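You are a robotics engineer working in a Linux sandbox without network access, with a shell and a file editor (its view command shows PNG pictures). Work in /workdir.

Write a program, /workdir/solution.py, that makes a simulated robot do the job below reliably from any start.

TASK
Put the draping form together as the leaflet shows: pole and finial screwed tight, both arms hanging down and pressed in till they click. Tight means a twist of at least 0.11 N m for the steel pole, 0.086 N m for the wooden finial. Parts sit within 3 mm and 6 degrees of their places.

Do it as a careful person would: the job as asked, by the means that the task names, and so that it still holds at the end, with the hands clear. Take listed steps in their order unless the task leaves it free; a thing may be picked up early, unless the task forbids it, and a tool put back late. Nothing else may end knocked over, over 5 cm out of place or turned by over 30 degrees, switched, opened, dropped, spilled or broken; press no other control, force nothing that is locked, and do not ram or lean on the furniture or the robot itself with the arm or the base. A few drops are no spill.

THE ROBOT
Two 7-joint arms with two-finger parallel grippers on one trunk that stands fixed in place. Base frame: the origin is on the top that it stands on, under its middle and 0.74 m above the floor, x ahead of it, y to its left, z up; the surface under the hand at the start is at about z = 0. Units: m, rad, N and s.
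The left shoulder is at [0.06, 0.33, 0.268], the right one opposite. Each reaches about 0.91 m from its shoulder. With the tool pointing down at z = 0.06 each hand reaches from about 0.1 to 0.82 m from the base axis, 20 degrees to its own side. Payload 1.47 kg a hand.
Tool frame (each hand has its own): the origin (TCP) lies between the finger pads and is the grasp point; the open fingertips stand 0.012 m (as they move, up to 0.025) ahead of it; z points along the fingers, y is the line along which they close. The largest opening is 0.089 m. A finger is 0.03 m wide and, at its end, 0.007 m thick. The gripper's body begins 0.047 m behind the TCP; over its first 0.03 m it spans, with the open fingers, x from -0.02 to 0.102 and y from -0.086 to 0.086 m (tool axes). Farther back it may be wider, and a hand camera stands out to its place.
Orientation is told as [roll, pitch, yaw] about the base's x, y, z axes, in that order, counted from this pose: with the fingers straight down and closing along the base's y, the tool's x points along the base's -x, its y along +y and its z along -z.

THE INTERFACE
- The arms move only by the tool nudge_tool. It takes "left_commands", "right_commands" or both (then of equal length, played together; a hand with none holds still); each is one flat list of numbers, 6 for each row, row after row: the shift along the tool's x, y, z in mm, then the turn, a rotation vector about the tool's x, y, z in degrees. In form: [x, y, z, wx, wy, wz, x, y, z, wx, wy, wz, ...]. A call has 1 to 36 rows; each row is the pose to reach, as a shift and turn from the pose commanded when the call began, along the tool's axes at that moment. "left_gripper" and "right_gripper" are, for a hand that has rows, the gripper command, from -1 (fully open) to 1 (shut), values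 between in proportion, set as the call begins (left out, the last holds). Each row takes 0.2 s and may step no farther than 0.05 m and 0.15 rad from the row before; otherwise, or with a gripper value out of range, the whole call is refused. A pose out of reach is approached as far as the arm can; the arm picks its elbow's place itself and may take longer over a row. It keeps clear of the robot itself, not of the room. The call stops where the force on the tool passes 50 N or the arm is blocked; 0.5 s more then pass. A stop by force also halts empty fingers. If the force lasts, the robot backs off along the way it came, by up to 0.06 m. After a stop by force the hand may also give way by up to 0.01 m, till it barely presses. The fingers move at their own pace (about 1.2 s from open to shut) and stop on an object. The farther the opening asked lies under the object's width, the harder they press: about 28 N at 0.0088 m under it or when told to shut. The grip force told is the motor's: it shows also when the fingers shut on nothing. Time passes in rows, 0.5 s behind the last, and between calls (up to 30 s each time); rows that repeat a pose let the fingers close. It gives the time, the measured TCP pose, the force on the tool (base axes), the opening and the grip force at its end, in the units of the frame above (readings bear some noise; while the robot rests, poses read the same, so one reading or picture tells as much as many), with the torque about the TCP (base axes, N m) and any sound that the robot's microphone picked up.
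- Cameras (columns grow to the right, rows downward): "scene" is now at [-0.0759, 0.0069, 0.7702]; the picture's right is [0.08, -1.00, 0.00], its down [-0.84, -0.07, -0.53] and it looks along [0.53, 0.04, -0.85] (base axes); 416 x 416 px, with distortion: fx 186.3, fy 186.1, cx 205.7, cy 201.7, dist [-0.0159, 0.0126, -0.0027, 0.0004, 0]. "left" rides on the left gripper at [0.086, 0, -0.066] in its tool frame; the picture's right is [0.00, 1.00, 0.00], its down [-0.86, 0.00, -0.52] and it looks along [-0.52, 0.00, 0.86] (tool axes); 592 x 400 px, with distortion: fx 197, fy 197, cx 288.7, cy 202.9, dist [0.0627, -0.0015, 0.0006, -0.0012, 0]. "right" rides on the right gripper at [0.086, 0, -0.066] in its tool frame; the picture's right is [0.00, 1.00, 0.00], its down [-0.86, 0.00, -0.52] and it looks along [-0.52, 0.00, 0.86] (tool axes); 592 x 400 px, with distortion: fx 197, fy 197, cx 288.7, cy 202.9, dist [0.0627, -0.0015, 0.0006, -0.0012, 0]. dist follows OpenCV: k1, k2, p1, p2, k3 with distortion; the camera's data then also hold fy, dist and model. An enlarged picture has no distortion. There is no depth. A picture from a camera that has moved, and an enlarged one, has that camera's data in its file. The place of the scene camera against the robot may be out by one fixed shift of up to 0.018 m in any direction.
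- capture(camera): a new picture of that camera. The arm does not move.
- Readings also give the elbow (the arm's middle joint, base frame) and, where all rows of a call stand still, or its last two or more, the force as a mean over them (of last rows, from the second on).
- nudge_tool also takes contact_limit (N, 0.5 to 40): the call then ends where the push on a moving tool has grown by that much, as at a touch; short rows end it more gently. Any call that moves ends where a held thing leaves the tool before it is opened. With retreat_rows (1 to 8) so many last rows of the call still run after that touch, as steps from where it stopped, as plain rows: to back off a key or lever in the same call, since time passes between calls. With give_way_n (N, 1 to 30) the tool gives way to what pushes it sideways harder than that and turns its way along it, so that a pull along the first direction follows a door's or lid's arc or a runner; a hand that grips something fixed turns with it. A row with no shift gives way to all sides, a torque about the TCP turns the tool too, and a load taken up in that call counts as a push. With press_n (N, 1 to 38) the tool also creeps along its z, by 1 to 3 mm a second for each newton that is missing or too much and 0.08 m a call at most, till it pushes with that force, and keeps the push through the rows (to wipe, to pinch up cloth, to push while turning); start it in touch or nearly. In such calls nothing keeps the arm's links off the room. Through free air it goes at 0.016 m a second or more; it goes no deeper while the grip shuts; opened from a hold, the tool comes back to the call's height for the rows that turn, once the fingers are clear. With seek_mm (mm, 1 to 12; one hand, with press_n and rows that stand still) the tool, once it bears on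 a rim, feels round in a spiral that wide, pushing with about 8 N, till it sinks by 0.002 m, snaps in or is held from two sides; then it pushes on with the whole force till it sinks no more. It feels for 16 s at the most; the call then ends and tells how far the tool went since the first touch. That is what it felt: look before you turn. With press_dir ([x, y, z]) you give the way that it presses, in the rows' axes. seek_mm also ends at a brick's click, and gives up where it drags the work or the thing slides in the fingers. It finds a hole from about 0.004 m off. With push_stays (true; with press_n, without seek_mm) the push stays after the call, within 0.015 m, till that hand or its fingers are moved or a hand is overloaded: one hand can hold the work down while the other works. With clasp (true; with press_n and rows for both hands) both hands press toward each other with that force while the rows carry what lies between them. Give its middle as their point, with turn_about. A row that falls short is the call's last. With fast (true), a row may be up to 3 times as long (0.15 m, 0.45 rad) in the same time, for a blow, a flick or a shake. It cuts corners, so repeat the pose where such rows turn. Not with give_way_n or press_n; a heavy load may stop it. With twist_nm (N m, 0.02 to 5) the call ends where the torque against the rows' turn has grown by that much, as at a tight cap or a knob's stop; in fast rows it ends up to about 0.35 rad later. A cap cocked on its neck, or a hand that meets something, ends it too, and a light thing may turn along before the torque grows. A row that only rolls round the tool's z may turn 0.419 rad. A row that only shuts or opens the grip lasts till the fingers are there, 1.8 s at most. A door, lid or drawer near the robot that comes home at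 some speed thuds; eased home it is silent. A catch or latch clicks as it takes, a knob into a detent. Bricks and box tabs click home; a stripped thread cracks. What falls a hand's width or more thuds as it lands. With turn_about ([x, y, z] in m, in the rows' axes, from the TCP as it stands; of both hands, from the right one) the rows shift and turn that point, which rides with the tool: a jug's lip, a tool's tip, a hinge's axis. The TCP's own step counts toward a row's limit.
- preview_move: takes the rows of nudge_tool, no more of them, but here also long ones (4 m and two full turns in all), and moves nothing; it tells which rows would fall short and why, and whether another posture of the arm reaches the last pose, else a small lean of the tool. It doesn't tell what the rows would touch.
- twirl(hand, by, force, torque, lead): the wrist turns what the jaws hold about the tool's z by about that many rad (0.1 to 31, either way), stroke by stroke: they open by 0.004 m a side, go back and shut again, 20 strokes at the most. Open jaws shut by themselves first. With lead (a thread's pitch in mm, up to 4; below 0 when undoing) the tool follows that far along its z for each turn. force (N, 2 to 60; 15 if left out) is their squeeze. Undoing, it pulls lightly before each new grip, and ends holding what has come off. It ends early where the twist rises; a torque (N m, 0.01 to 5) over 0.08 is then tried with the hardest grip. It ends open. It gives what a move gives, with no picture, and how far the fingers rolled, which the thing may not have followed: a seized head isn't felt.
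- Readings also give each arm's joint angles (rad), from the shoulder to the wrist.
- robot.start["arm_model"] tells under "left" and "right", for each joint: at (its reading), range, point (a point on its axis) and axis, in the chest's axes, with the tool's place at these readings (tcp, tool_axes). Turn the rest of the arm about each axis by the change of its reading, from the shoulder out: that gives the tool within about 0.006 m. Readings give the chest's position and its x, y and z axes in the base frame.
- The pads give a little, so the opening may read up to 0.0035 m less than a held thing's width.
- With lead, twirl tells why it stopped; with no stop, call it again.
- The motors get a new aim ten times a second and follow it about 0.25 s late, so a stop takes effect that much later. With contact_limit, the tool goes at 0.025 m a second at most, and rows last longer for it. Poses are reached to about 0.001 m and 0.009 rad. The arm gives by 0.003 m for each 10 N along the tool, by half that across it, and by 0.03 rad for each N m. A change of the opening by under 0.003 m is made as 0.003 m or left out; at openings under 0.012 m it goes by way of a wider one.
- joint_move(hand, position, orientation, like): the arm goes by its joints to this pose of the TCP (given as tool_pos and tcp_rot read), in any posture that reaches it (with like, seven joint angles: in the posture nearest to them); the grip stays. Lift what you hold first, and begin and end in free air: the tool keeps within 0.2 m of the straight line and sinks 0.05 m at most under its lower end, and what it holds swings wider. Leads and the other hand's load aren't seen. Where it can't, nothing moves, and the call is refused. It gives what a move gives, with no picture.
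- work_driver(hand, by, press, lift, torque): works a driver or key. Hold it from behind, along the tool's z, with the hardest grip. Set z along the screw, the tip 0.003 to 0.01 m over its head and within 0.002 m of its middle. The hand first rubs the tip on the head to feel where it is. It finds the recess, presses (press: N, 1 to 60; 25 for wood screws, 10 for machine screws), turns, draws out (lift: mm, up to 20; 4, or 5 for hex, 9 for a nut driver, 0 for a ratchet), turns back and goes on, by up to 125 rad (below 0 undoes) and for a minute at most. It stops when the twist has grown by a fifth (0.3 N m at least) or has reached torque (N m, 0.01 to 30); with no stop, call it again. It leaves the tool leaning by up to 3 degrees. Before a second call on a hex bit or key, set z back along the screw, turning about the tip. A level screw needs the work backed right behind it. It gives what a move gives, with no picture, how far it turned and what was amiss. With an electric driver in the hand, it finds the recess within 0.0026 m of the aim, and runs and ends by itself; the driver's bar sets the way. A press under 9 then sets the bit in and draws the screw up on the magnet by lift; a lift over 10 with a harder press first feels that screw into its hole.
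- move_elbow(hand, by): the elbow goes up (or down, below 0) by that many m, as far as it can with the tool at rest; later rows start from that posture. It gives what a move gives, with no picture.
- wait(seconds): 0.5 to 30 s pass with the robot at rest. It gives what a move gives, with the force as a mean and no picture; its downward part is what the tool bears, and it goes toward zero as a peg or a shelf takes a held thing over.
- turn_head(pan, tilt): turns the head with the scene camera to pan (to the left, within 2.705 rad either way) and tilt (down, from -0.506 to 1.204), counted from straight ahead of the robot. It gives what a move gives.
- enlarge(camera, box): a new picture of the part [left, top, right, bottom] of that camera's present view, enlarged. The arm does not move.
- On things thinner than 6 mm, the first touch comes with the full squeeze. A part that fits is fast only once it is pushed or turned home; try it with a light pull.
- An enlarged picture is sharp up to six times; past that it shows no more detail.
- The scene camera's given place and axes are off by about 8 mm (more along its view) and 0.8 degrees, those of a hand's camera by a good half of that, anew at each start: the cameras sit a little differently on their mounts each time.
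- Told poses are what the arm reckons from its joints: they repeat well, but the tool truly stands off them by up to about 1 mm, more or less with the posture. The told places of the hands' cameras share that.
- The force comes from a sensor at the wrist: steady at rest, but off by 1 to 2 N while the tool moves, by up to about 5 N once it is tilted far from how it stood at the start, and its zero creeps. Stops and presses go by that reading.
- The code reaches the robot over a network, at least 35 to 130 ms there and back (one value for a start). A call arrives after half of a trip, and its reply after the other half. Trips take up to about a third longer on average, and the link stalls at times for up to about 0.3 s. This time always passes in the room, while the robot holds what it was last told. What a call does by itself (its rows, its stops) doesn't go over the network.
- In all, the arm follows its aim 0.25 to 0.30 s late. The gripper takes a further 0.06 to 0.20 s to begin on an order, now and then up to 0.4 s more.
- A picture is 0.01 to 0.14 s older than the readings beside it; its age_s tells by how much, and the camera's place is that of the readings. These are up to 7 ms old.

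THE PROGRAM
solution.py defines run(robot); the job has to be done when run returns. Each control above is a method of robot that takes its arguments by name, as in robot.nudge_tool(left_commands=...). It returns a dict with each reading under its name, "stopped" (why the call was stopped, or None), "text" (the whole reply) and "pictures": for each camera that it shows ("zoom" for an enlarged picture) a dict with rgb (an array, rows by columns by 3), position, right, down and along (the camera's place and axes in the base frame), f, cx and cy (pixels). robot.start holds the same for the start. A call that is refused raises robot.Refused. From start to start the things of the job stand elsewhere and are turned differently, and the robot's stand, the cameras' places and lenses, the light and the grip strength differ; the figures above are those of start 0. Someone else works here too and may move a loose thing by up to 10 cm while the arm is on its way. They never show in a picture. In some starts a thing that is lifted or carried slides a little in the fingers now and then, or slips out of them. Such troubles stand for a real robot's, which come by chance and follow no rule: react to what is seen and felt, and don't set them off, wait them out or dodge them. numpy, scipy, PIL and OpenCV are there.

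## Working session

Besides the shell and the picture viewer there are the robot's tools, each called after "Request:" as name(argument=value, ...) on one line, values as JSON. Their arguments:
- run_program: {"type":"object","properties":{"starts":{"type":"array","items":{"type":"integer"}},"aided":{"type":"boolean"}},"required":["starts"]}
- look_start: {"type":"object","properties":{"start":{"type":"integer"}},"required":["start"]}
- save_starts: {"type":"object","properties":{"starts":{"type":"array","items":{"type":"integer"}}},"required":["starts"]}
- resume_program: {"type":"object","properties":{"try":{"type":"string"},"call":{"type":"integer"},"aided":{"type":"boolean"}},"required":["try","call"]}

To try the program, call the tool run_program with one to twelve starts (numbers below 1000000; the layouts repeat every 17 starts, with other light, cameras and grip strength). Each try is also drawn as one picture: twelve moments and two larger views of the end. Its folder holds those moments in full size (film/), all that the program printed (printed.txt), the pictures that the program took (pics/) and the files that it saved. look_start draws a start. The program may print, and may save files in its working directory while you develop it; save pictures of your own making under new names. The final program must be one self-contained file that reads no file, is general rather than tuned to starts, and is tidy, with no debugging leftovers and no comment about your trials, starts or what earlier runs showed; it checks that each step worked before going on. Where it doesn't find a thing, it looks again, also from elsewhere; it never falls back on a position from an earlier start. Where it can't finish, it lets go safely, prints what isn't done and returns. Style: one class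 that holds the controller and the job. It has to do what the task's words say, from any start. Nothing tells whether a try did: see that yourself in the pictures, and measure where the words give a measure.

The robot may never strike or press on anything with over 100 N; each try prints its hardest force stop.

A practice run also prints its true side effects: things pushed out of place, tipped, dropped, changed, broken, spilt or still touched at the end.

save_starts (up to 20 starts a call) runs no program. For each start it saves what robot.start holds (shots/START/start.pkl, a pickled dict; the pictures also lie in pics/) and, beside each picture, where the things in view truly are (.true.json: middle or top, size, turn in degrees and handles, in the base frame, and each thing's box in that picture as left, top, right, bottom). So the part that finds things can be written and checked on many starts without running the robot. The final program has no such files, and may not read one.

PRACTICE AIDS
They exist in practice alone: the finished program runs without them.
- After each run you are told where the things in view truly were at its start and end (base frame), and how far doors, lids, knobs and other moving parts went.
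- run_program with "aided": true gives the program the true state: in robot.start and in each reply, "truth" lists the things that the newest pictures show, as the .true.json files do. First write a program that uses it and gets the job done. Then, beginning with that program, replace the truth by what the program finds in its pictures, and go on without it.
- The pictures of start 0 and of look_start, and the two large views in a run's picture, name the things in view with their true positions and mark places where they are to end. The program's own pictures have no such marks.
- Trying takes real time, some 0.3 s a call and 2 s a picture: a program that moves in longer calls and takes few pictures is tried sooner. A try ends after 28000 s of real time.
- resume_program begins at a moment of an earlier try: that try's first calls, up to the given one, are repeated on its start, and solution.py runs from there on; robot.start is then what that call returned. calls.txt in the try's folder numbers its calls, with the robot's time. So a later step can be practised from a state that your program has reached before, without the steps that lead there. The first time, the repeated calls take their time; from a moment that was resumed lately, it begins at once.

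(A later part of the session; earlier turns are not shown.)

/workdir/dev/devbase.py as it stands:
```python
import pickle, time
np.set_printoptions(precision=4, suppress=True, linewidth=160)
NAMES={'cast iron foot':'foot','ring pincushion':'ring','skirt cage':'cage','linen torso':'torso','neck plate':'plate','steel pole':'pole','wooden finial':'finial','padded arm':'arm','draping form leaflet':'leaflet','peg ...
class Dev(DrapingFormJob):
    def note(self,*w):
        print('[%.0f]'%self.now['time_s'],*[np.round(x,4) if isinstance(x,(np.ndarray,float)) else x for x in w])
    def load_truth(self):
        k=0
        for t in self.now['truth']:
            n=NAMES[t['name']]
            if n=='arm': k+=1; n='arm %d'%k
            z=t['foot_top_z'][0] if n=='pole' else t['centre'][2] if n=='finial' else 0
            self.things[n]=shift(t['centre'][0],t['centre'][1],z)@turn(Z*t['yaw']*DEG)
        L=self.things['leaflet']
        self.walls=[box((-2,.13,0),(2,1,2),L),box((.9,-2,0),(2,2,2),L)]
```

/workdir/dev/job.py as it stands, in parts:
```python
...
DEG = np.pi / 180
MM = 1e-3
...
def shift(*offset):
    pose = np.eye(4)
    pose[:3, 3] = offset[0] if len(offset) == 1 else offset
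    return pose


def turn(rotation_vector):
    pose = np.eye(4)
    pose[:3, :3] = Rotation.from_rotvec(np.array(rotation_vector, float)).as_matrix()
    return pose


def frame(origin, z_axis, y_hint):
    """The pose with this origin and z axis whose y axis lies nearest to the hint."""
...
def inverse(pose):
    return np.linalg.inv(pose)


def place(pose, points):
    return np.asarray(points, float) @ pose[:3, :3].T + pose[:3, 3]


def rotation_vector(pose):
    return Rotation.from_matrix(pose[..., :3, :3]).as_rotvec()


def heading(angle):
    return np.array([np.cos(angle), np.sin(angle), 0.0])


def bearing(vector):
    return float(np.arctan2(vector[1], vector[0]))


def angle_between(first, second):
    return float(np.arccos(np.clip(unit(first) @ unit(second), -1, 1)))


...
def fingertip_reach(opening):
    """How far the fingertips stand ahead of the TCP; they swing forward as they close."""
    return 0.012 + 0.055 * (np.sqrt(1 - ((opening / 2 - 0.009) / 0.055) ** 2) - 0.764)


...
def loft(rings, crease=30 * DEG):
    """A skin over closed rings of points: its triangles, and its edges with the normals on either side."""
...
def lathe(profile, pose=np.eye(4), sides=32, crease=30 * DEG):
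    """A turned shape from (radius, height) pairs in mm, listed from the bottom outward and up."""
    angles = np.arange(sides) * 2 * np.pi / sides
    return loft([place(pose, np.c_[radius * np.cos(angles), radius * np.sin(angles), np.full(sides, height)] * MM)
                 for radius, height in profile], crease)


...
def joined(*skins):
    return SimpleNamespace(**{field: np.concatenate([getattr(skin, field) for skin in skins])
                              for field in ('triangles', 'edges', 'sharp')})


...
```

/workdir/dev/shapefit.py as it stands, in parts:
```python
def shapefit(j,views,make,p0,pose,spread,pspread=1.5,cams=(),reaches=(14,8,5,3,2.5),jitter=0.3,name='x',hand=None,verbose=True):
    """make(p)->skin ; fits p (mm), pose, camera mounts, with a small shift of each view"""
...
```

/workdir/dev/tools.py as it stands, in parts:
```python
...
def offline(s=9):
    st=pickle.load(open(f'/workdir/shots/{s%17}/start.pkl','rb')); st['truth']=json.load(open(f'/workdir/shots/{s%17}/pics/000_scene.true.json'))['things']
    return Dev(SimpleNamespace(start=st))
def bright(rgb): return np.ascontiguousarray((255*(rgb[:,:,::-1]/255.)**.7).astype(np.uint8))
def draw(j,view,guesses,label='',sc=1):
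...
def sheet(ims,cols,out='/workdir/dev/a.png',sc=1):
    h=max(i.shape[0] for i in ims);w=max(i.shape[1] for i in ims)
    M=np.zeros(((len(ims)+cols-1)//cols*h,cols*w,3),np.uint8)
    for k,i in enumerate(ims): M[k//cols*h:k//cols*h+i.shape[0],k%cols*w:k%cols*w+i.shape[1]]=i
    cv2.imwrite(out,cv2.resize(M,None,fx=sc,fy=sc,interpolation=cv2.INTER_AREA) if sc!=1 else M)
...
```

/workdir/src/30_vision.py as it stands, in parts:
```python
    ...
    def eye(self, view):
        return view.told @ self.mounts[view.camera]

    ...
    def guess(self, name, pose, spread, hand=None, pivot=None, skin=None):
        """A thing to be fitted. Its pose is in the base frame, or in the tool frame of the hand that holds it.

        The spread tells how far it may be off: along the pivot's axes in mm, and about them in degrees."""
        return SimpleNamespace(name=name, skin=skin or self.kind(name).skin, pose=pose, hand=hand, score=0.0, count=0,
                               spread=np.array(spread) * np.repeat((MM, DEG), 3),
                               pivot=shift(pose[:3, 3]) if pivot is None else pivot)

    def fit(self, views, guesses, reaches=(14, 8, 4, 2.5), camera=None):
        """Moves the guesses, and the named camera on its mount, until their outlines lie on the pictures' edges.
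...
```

View /workdir/dev/a.png

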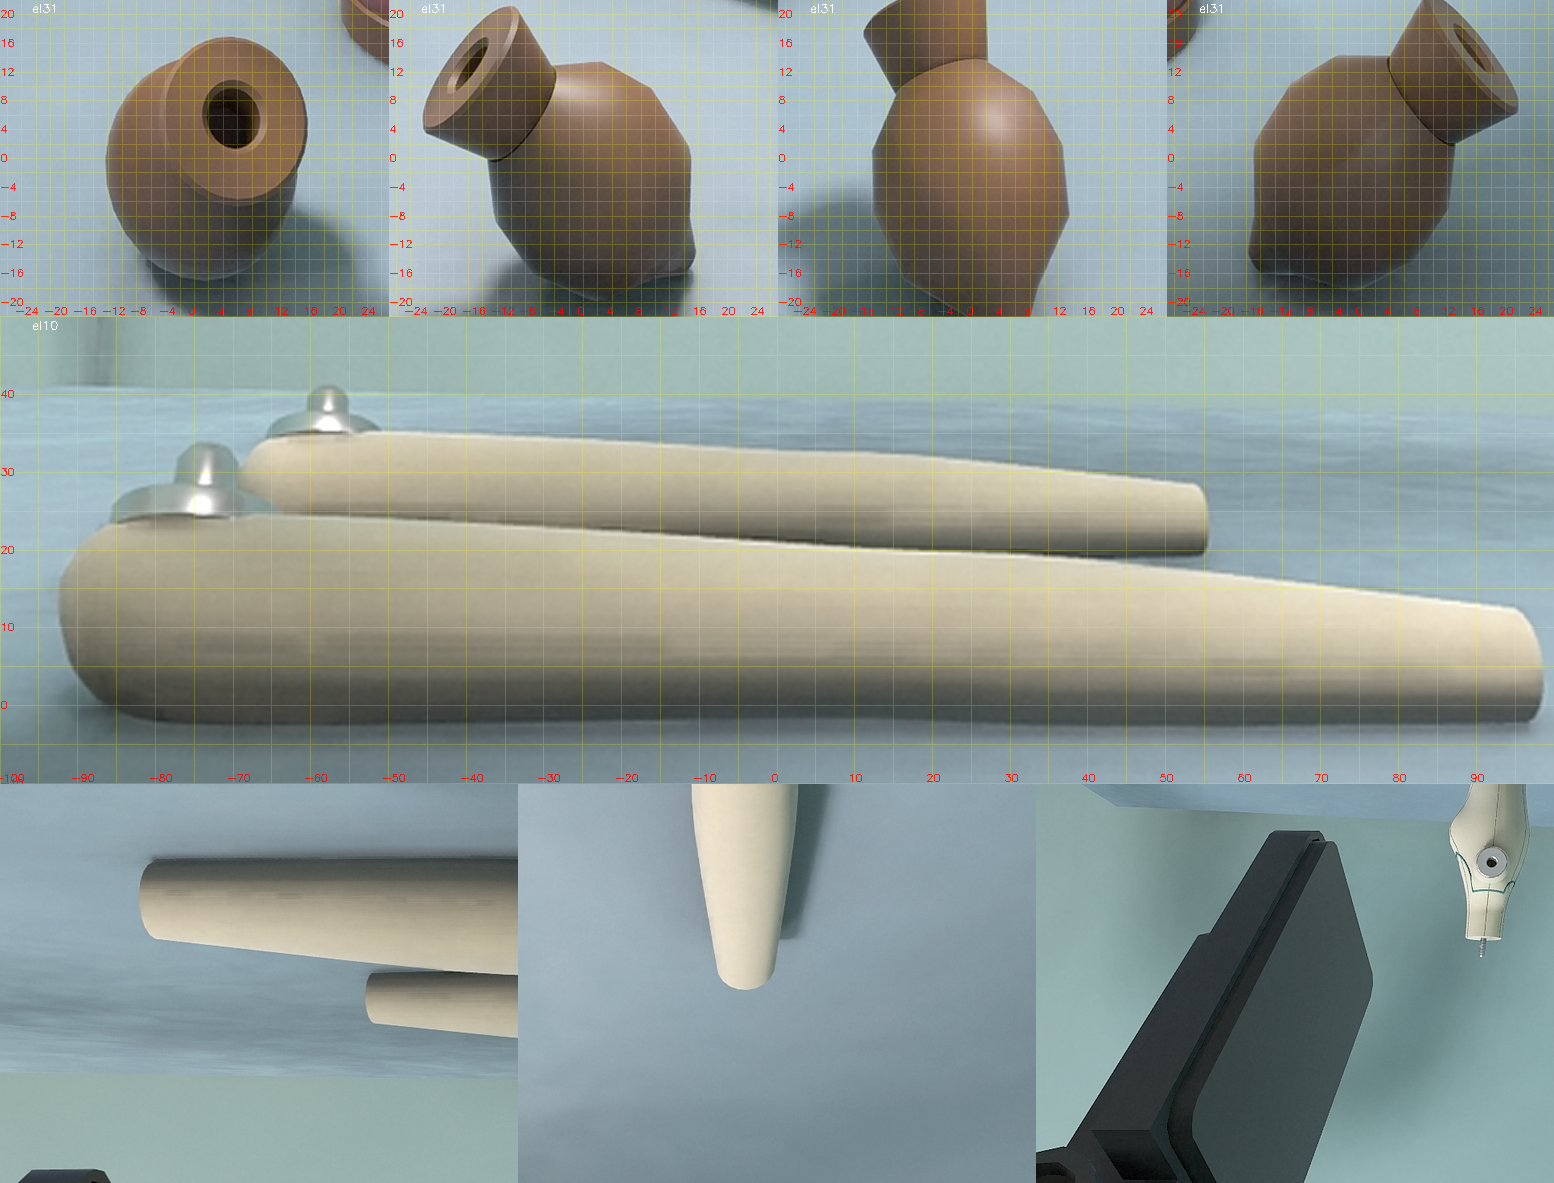

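```bash
cd /workdir; cat > dev/t2.py <<'E'
exec(open('/workdir/dev/tools.py').read()); exec(open('/workdir/dev/shapefit.py').read())
j=offline(9); log,things=pickle.load(open('runs/007_start9/log.pkl','rb')); j.mounts=pickle.load(open('dev/m9.pkl','rb'))
V=lambda t:[v for v in log if v.tag==t]; ims=[]
def show(vs,gs,idx): ims.extend(draw(j,vs[i],[gs[i]]) for i in idx)
mk=lambda p: lathe([(p[0],0),(p[1],0),(p[2],p[3]),(p[4],p[5]),(p[6],p[5]),(p[0],p[7]),(p[0],0)],crease=25*DEG)
p,T,gs=shapefit(j,V('plate'),mk,[3.3,18.5,16.4,8.4,15.7,9,4.1,8.2],things['plate'],(2,2,0,0,0,0),.5,name='plate')
mk=lambda p: lathe([(p[0],0),(p[1],0),(p[1],p[2]),(p[3],p[4])]+[(p[5]+p[6]*np.cos(a),p[7]+p[8]*np.sin(a)) for a in np.radians(np.arange(-40,200,20))]+[(p[0],0)],crease=50*DEG)
p,T,gs=shapefit(j,V('ring'),mk,[9,27,5.4,26,6,18,9,13.5,10.5],things['ring'],(2,2,0,0,0,0),1,name='ring'); show(V('ring'),gs,[1])
mk=lambda p: lathe([(0,0),(p[0],0),(p[0],p[1]),(p[0]-.8,p[1]+.8),(p[2],p[1]+.8),(p[2],p[3]),(p[2]-1,p[3]+1),(p[4],p[3]+1),(p[4],p[5]),(p[6],p[7]),(0,p[7])],crease=50*DEG)
p,T,gs=shapefit(j,V('pole'),mk,[12.5,13.2,7.5,124,5,202,3.3,205],things['pole'],(2,2,0,.5,.5,0),1,name='pole',reaches=(20,14,8,4,3)); print(rotation_vector(inverse(things['pole'])@T)/DEG)
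def rod(a,b,r): return lathe([(0,0),(r,0),(r,np.linalg.norm(np.subtract(b,a))),(0,np.linalg.norm(np.subtract(b,a)))],frame(np.array(a)*MM,np.subtract(b,a),np.cross(Z,a)),6,np.pi)
def hoop(R,z,r): return lathe([(R+r*np.cos(a),z+r*np.sin(a)) for a in np.radians(np.arange(-90,340,60))],sides=24,crease=np.pi)
def mk(p): return joined(lathe([(p[0],p[1]),(p[2],p[1]),(p[2],p[3]-.6),(p[2]-.6,p[3]),(p[4],p[3]),(p[0],p[3]-1),(p[0],p[1])]),hoop(p[5],p[6],p[7]),hoop(p[8],p[9],p[7]),
    *[rod(r1*heading(a)+z1*Z,r2*heading(a)+z2*Z,p[11]) for a in np.radians(np.arange(0,360,60)) for r1,z1,r2,z2 in ((11,p[10],p[5],p[6]),(p[5],p[6],p[8],p[9]))])
p0=[5.7,62,12,78,6.7,47,56,1.8,57,1.5,65,1.8]; best=[]
for a in range(0,60,10):
    g=j.guess('cage',things['cage']@turn(Z*a*DEG),(2,2,0,0,0,5),skin=mk(p0)); j.fit(V('cage')[::2],[g]); best.append((g.score,a,g.pose))
sc,a,T=max(best,key=lambda b:b[0]); print(sc,rotation_vector(inverse(things['cage'])@T)/DEG)
p,T,gs=shapefit(j,V('cage'),mk,p0,T,(2,2,0,0,0,3),1,name='cage'); show(V('cage'),gs,[4])
mk=lambda p: lathe([(p[0],8),(p[0],1),(p[1],0),(p[2]-.6,0),(p[2],.6),(p[3],p[4]),(p[5],p[6]),(p[7],p[8]),(p[9],p[10]),(p[11],p[12]),(p[13],p[14]),(p[15],p[16]),(0,p[16]+.5)],crease=40*DEG)
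p0=[3,4,10.5,7.5,9,12.3,15,13.5,22,11.5,29,6.5,35,3,38,2,40.5]; best=[]
for a in range(0,360,30):
    g=j.guess('finial',things['finial']@turn(Z*a*DEG)@turn(Y*133*DEG)@shift(0,0,-.0205),(2,2,1,8,8,15),skin=mk(p0),pivot=things['finial']); j.fit(V('finial'),[g],(30,20,14,8,4)); best.append((g.score,a,g.pose))
sc,a,T=max(best,key=lambda b:b[0]); print(sc,a)
p,T,gs=shapefit(j,V('finial'),mk,p0,T,(2,2,1,5,5,5),1,name='finial',reaches=(20,14,8,5,3,2.5)); show(V('finial'),gs,[1,4]); print('tilt',angle_between(T[:3,2],Z)/DEG,bearing(T[:3,2])/DEG)
ZS=[0,14,20,50,80,100,120,150]
def mk(p):
    body=shift(0,0,-p[0]*MM)@turn(-Y*p[1]*DEG)@turn(Y*np.pi/2)@np.diag([1,p[19]/10,1,1])
    prof=[(0,-p[2]),(p[3],-p[2]),(p[4],-130),(p[5],-105),(p[6],-85),(p[7],-45),(p[8],-15),(p[9],2),(p[10],9),(p[11],13),(0,p[12])]
    return joined(lathe(prof,body,crease=60*DEG),lathe([(0,-p[13]),(p[14],-p[13]),(p[14],0),(p[15],0),(p[15],p[16]),(p[17],p[18]),(0,p[18])],crease=50*DEG))
p0=[14,0,168,7,9.5,10.5,10.7,12,13,12.7,10.5,7,15,3,11,3.7,8,2.5,10,10]
for n in('arm 1','arm 2'):
    T=things[n]@frame((-.004,-.075,.025),(-.5,0,.866),(.866,0,.5)); g=j.guess('arm',T,(4,4,2,3,3,3),skin=mk(p0)); vs=V(n)[::2]
    j.fit(vs,[g],(30,20,14,8)); 
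    p,T,gs=shapefit(j,vs,mk,p0,g.pose,(3,3,3,6,6,6),[1.5,3]+[1.5]*17+[.5],name='arm',reaches=(14,8,5,3,2.5),jitter=.2); print(inverse(things[n])@T); p0=p
show(vs,gs,[1,2])
sheet(ims,3,sc=.88)
E
python3 dev/t2.py
```

```text
plate p [3.51, 18.61, 16.52, 8.29, 16.61, 8.1, 3.53, 8.13] pos [0.4416 0.0021 0.    ] hit 0.82 rms 0.44
ring p [9.0, 27.08, 8.12, 26.15, 6.0, 18.09, 9.08, 13.36, 10.73] pos [0.3622 0.1168 0.    ] hit 0.94 rms 0.38
pole p [12.43, 14.93, 7.51, 123.93, 4.99, 202.82, 3.56, 205.33] pos [0.1375 0.1724 0.016 ] hit 0.91 rms 0.28
[0.0467 0.0475 0.    ]
0.6370635892960204 [0.     0.     0.4071]
cage p [5.61, 62.2, 12.11, 78.02, 6.83, 46.62, 57.52, 1.76, 56.81, 1.9, 66.24, 1.99] pos [0.2485 0.2685 0.    ] hit 0.74 rms 0.75
0.416471639376145 30
finial p [3.36, 4.13, 9.58, 6.96, 10.13, 12.04, 16.03, 13.55, 23.07, 11.59, 31.13, 6.98, 35.51, 3.85, 38.59, 1.98, 41.29] pos [0.2867 0.0531 0.0291] hit 0.91 rms 0.26
tilt 133.0729653551208 85.06578885545157
arm p [12.87, 2.93, 169.05, 6.76, 9.5, 10.52, 10.24, 11.91, 12.91, 12.91, 11.21, 7.56, 15.29, 4.08, 10.81, 4.0, 7.82, 2.82, 9.19, 10.42] pos [ 0.5207 -0.2961  0.0236] hit 0.88 rms 0.41
[[ 0.015   0.8672 -0.4978 -0.004 ]
 [-0.9998  0.0066 -0.0187 -0.0764]
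 [-0.0129  0.4979  0.8671  0.0236]
 [ 0.      0.      0.      1.    ]]
arm p [12.91, 3.46, 169.12, 6.95, 9.74, 11.0, 10.83, 12.22, 13.55, 13.45, 11.64, 7.92, 16.27, 4.17, 10.82, 4.01, 7.64, 2.81, 9.1, 10.04] pos [ 0.4559 -0.2174  0.0238] hit 0.85 rms 0.47
[[ 0.0066  0.8664 -0.4993 -0.0063]
 [-0.9998 -0.0031 -0.0185 -0.0765]
 [-0.0176  0.4993  0.8662  0.0238]
 [ 0.      0.      0.      1.    ]]
```

View /workdir/dev/a.png

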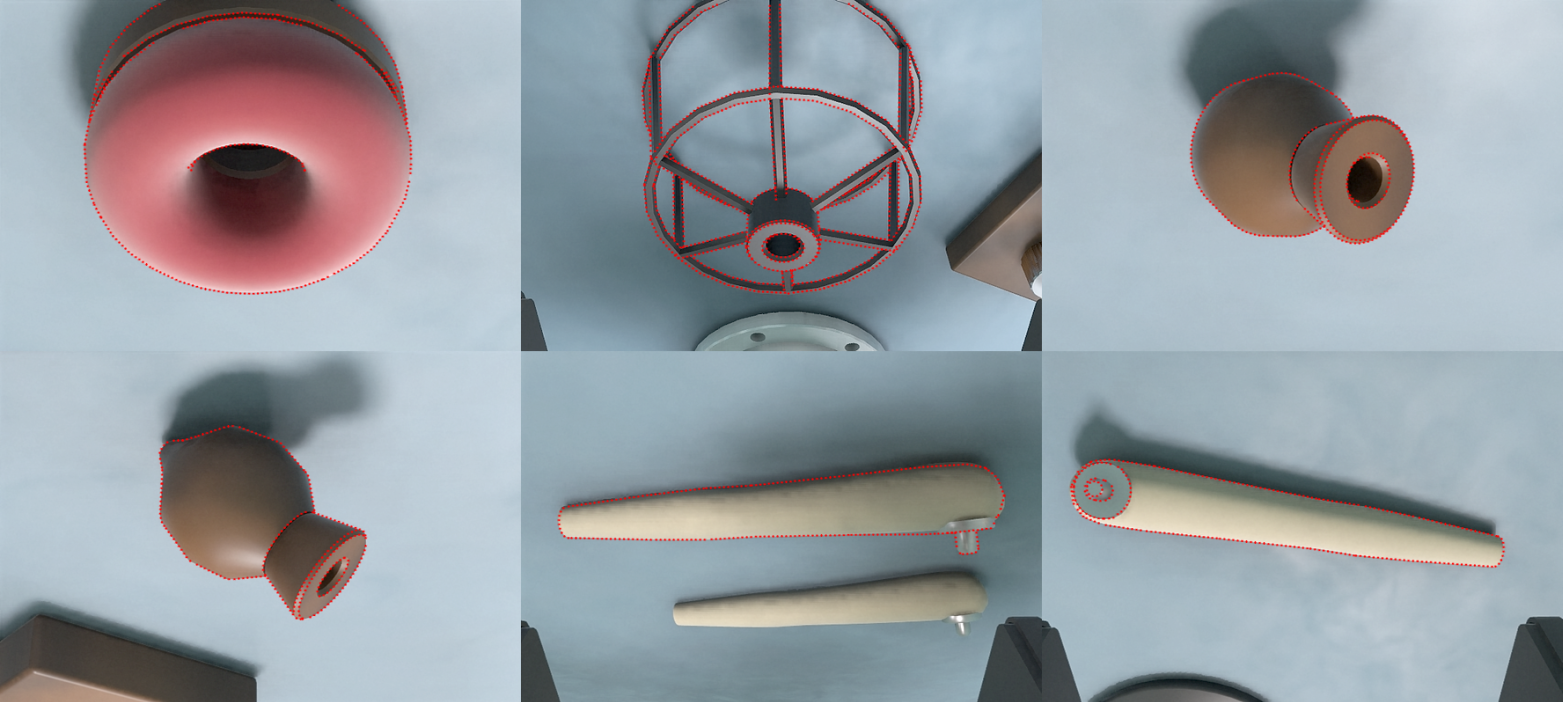

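```bash
cd /workdir; cat > dev/t2.py <<'E'
exec(open('/workdir/dev/tools.py').read()); exec(open('/workdir/dev/shapefit.py').read())
j=offline(9); log,things=pickle.load(open('runs/007_start9/log.pkl','rb')); j.mounts=pickle.load(open('dev/m9.pkl','rb'))
V=lambda t:[v for v in log if v.tag==t]; ims=[]
def show(vs,gs,idx): ims.extend(draw(j,vs[i],[gs[i]]) for i in idx)
Zs=[0,20,40,60,85,100,120,131,142,153,165,185,200,209,215,221,230]
A=[55,57,54,47,39.5,41,45.5,48,50,51,52,52,50,42,28,18.5,17]; B=[39,40,37,32,27,28,31.5,33,34.5,34,32,26,21,19,18,17.5,17]
an=np.arange(36)*np.pi/18; n=len(Zs)
def mk(p):
    rings=[np.zeros((36,3))]; q=p[2*n:]
    for z,a,b in list(zip(Zs,p[:n],p[n:2*n]))+[(q[0],q[1],q[1]),(q[0],0,0)]:
        x,y=a*np.cos(an),b*np.sin(an)
        y=y-(y<0)*q[2]*np.exp(-((abs(x)-q[3])/q[4])**2-((z-q[5])/q[6])**2)
        rings.append(np.c_[x,y,np.full(36,z)]*MM)
    sk=[loft(rings,50*DEG),lathe([(q[7],q[0]),(q[7],q[8]-1.5),(1.6,q[8]),(0,q[8])],sides=12,crease=60*DEG)]
    for s in (0,np.pi):
        sk.append(lathe([(0,-22),(q[9],-22),(q[9],-8),(q[10],-2),(q[11],0),(q[12],0),(q[13],-1),(q[13],-8),(0,-8)],turn(Z*s)@shift(q[14]*MM,0,q[15]*MM)@turn(Y*(90-q[16])*DEG)))
    return joined(*sk)
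p0=A+B+[246,16.3,14,23,14,142,18,2.4,262,16,14.3,13.5,5,4.2,64,186,0]
vs=V('torso'); p,T,gs=shapefit(j,vs,mk,p0,things['torso'],(2,2,0,0,0,2),1.5,name='torso',jitter=.2,reaches=(14,8,5,4,3,2.5)); show(vs,gs,[1,3,8])
ims+= [bright(log[i].rgb) for i in (90,91,88)]
sheet(ims,3,sc=.88)
E
python3 dev/t2.py
```

```text
torso p [55.77, 57.66, 54.16, 48.11, 39.83, 40.06, 44.46, 46.94, 48.76, 50.15, 51.72, 52.34, 50.81, 38.96, 24.62, 17.96, 17.33, 39.42, 40.69, 37.89, 33.25, 27.1, 27.77, 31.01, 32.6, 34.17, 34.87, 32.9, 26.4, 21.5, 18.64, 18.78, 17.94, 17.29, 245.27, 16.95, 12.59, 20.15, 14.75, 142.74, 17.55, 2.85, 262.1, 16.53, 14.21, 13.58, 4.32, 4.24, 63.92, 185.81, 0.1] pos [ 0.5496 -0.1033  0.    ] hit 0.81 rms 0.52
```

View /workdir/dev/a.png

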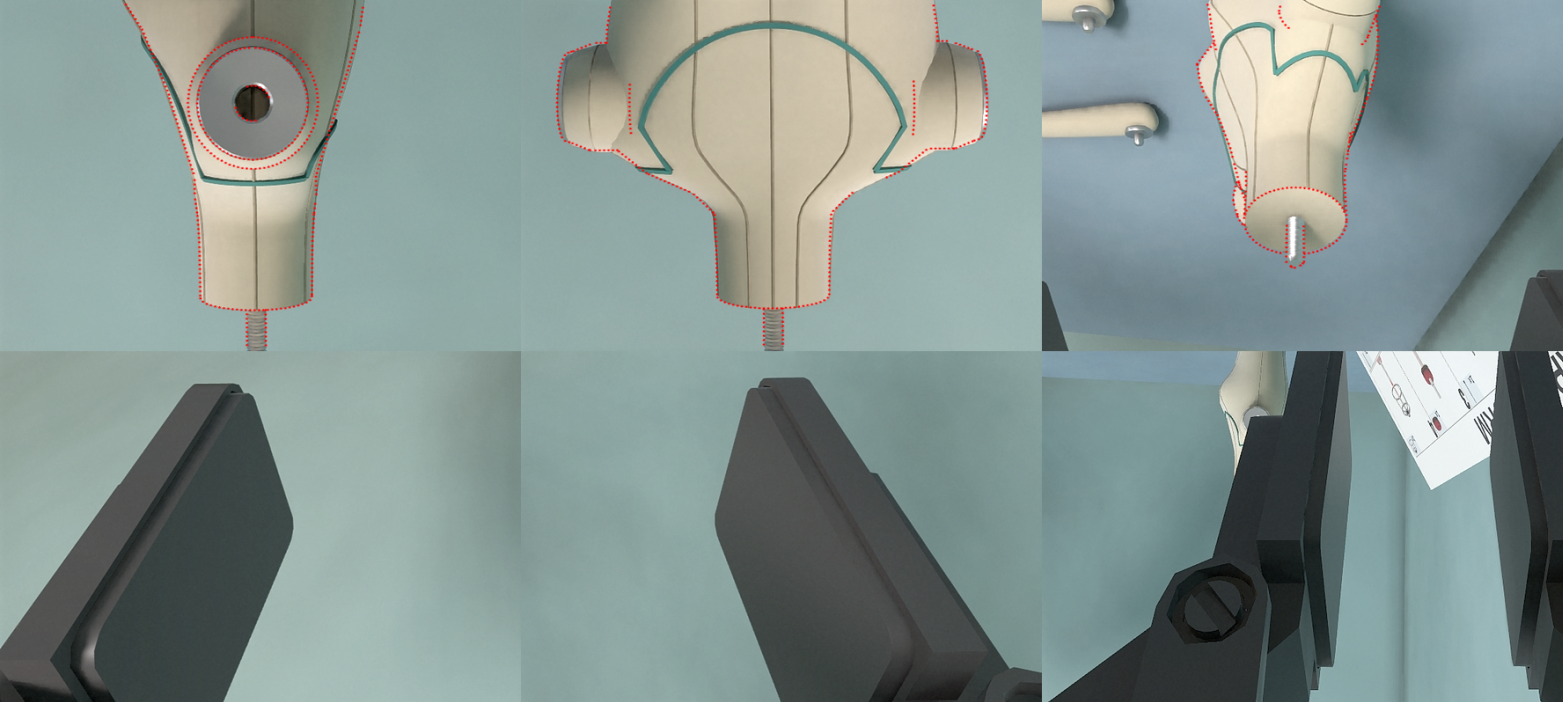

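```bash
cd /workdir; cat > dev/t3.py <<'E'
exec(open('/workdir/dev/tools.py').read()); exec(open('/workdir/dev/shapefit.py').read())
j=offline(9); log,things=pickle.load(open('runs/007_start9/log.pkl','rb')); j.mounts=pickle.load(open('dev/m9.pkl','rb'))
def tab(half,front,back,corner,y0,y1,pose):
    an=np.radians(np.arange(0,91,22.5))
    ring=np.concatenate([np.c_[cx+corner*np.cos(an+k*np.pi/2),cz+corner*np.sin(an+k*np.pi/2)] for k,(cx,cz) in enumerate(((half-corner,front-corner),(corner-half,front-corner),(corner-half,back+corner),(half-corner,back+corner)))])
    mid=np.tile(ring.mean(0),(len(ring),1))
    return loft([place(pose,np.c_[r[:,0],np.full(len(r),y),r[:,1]]*MM) for r,y in ((mid,y1),(ring,y1),(ring,y0),(mid,y0))],np.pi)
def mk(p,w):
    sk=[]
    for a in (0,np.pi):
        P=turn(Z*a)@shift(0,w/2,fingertip_reach(w))
        sk+=[tab(p[0],p[1],-40,p[2],p[3],p[4],P),tab(p[5],p[6],-40,p[7],p[4],p[8],P),tab(p[9],p[10],-40,3,p[8],p[11],P)]
    return joined(*sk)
F=[v for v in log if v.tag=='finger']; ims=[]
for h,vs in (('left',F[:6]),('right',F[6:])):
  for k in range(3):
    w=vs[2*k].openings[h]; p0=[14.5,-1,4,0,2,16,0,4,6.5,10,-10,13]
    p,T,gs=shapefit(j,vs[2*k:2*k+2],lambda p:mk(p,w),p0,np.eye(4),(1,1,0,0,0,0),1.5,hand=h,name='fingers',jitter=0,reaches=(30,20,14,8,4,3,2.5))
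    if h=='right' or k==0: ims+=[draw(j,vs[2*k+(k==1)],[gs[k==1]])]
sheet(ims,2,sc=.9)
E
python3 dev/t3.py
```

```text
fingers p [13.41, -2.46, -0.36, -0.55, 0.8, 16.6, -1.48, 3.38, 7.28, 8.84, -10.46, 13.21] pos [0.0006 0.0002 0.    ] hit 0.43 rms 0.70
fingers p [10.56, -4.72, -1.01, -1.01, 1.38, 16.46, 0.09, 3.56, 6.89, 9.43, -10.96, 13.33] pos [0.0002 0.0002 0.    ] hit 0.43 rms 0.84
fingers p [6.58, -7.79, -3.92, -0.91, 1.8, 17.16, 0.9, 3.0, 7.06, 9.29, -10.18, 13.97] pos [-0.0006  0.0002  0.    ] hit 0.38 rms 1.19
fingers p [16.37, -0.72, 4.45, 0.77, 1.62, 14.77, 0.1, 3.33, 7.8, 8.18, -10.89, 13.62] pos [0.0006 0.0003 0.    ] hit 0.84 rms 0.26
fingers p [15.83, -1.55, 4.48, 0.07, 1.68, 16.67, 0.02, -1.21, 6.19, 9.16, -12.48, 12.79] pos [0.0014 0.0002 0.    ] hit 0.69 rms 0.32
fingers p [16.08, -0.7, 5.42, 0.25, 1.94, 15.28, 0.05, -1.12, 7.17, 8.59, -11.41, 13.71] pos [0.0007 0.0001 0.    ] hit 0.71 rms 0.34
```

View /workdir/dev/a.png

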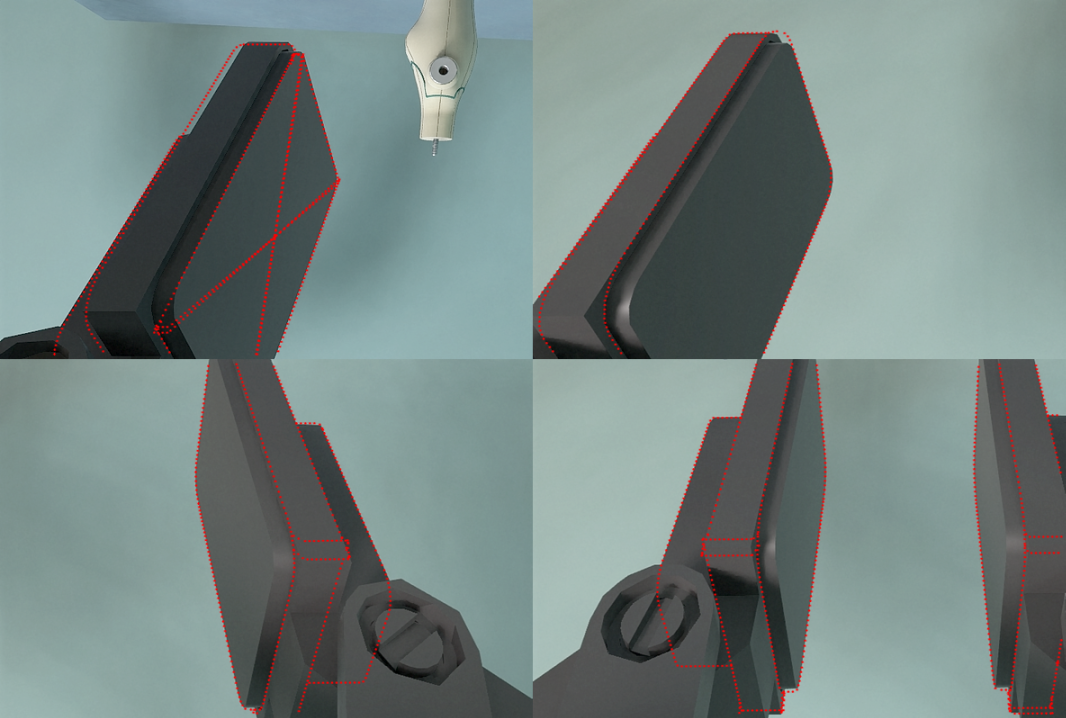

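```bash
cd /workdir; ls; ls src dev runs; wc -l src/*.py dev/*.py
```

```text
dev
pics
runs
shots
solution.py
src
start0
dev:
a.png
b.png
build.py
devbase.py
e1.py
e2.py
e3.py
e4.py
job.py
layouts.py
lib.py
m9.pkl
mont.py
ortho.py
shapefit.py
spheres.py
t1.py
t2.py
t3.py
tools.py

runs:
002_start1
003_start15
004_start15
005_start15
006_start15
007_start9

src:
00_head.py
05_shapes.py
07_parts.py
10_class.py
20_robot.py
30_vision.py
   112 src/00_head.py
    33 src/05_shapes.py
    22 src/07_parts.py
    21 src/10_class.py
   346 src/20_robot.py
   204 src/30_vision.py
     7 dev/build.py
    15 dev/devbase.py
    12 dev/e1.py
    24 dev/e2.py
    26 dev/e3.py
    45 dev/e4.py
   738 dev/job.py
    16 dev/layouts.py
    78 dev/lib.py
    14 dev/mont.py
    16 dev/ortho.py
    33 dev/shapefit.py
    33 dev/spheres.py
    12 dev/t1.py
    21 dev/t2.py
    20 dev/t3.py
    38 dev/tools.py
  1886 total
```

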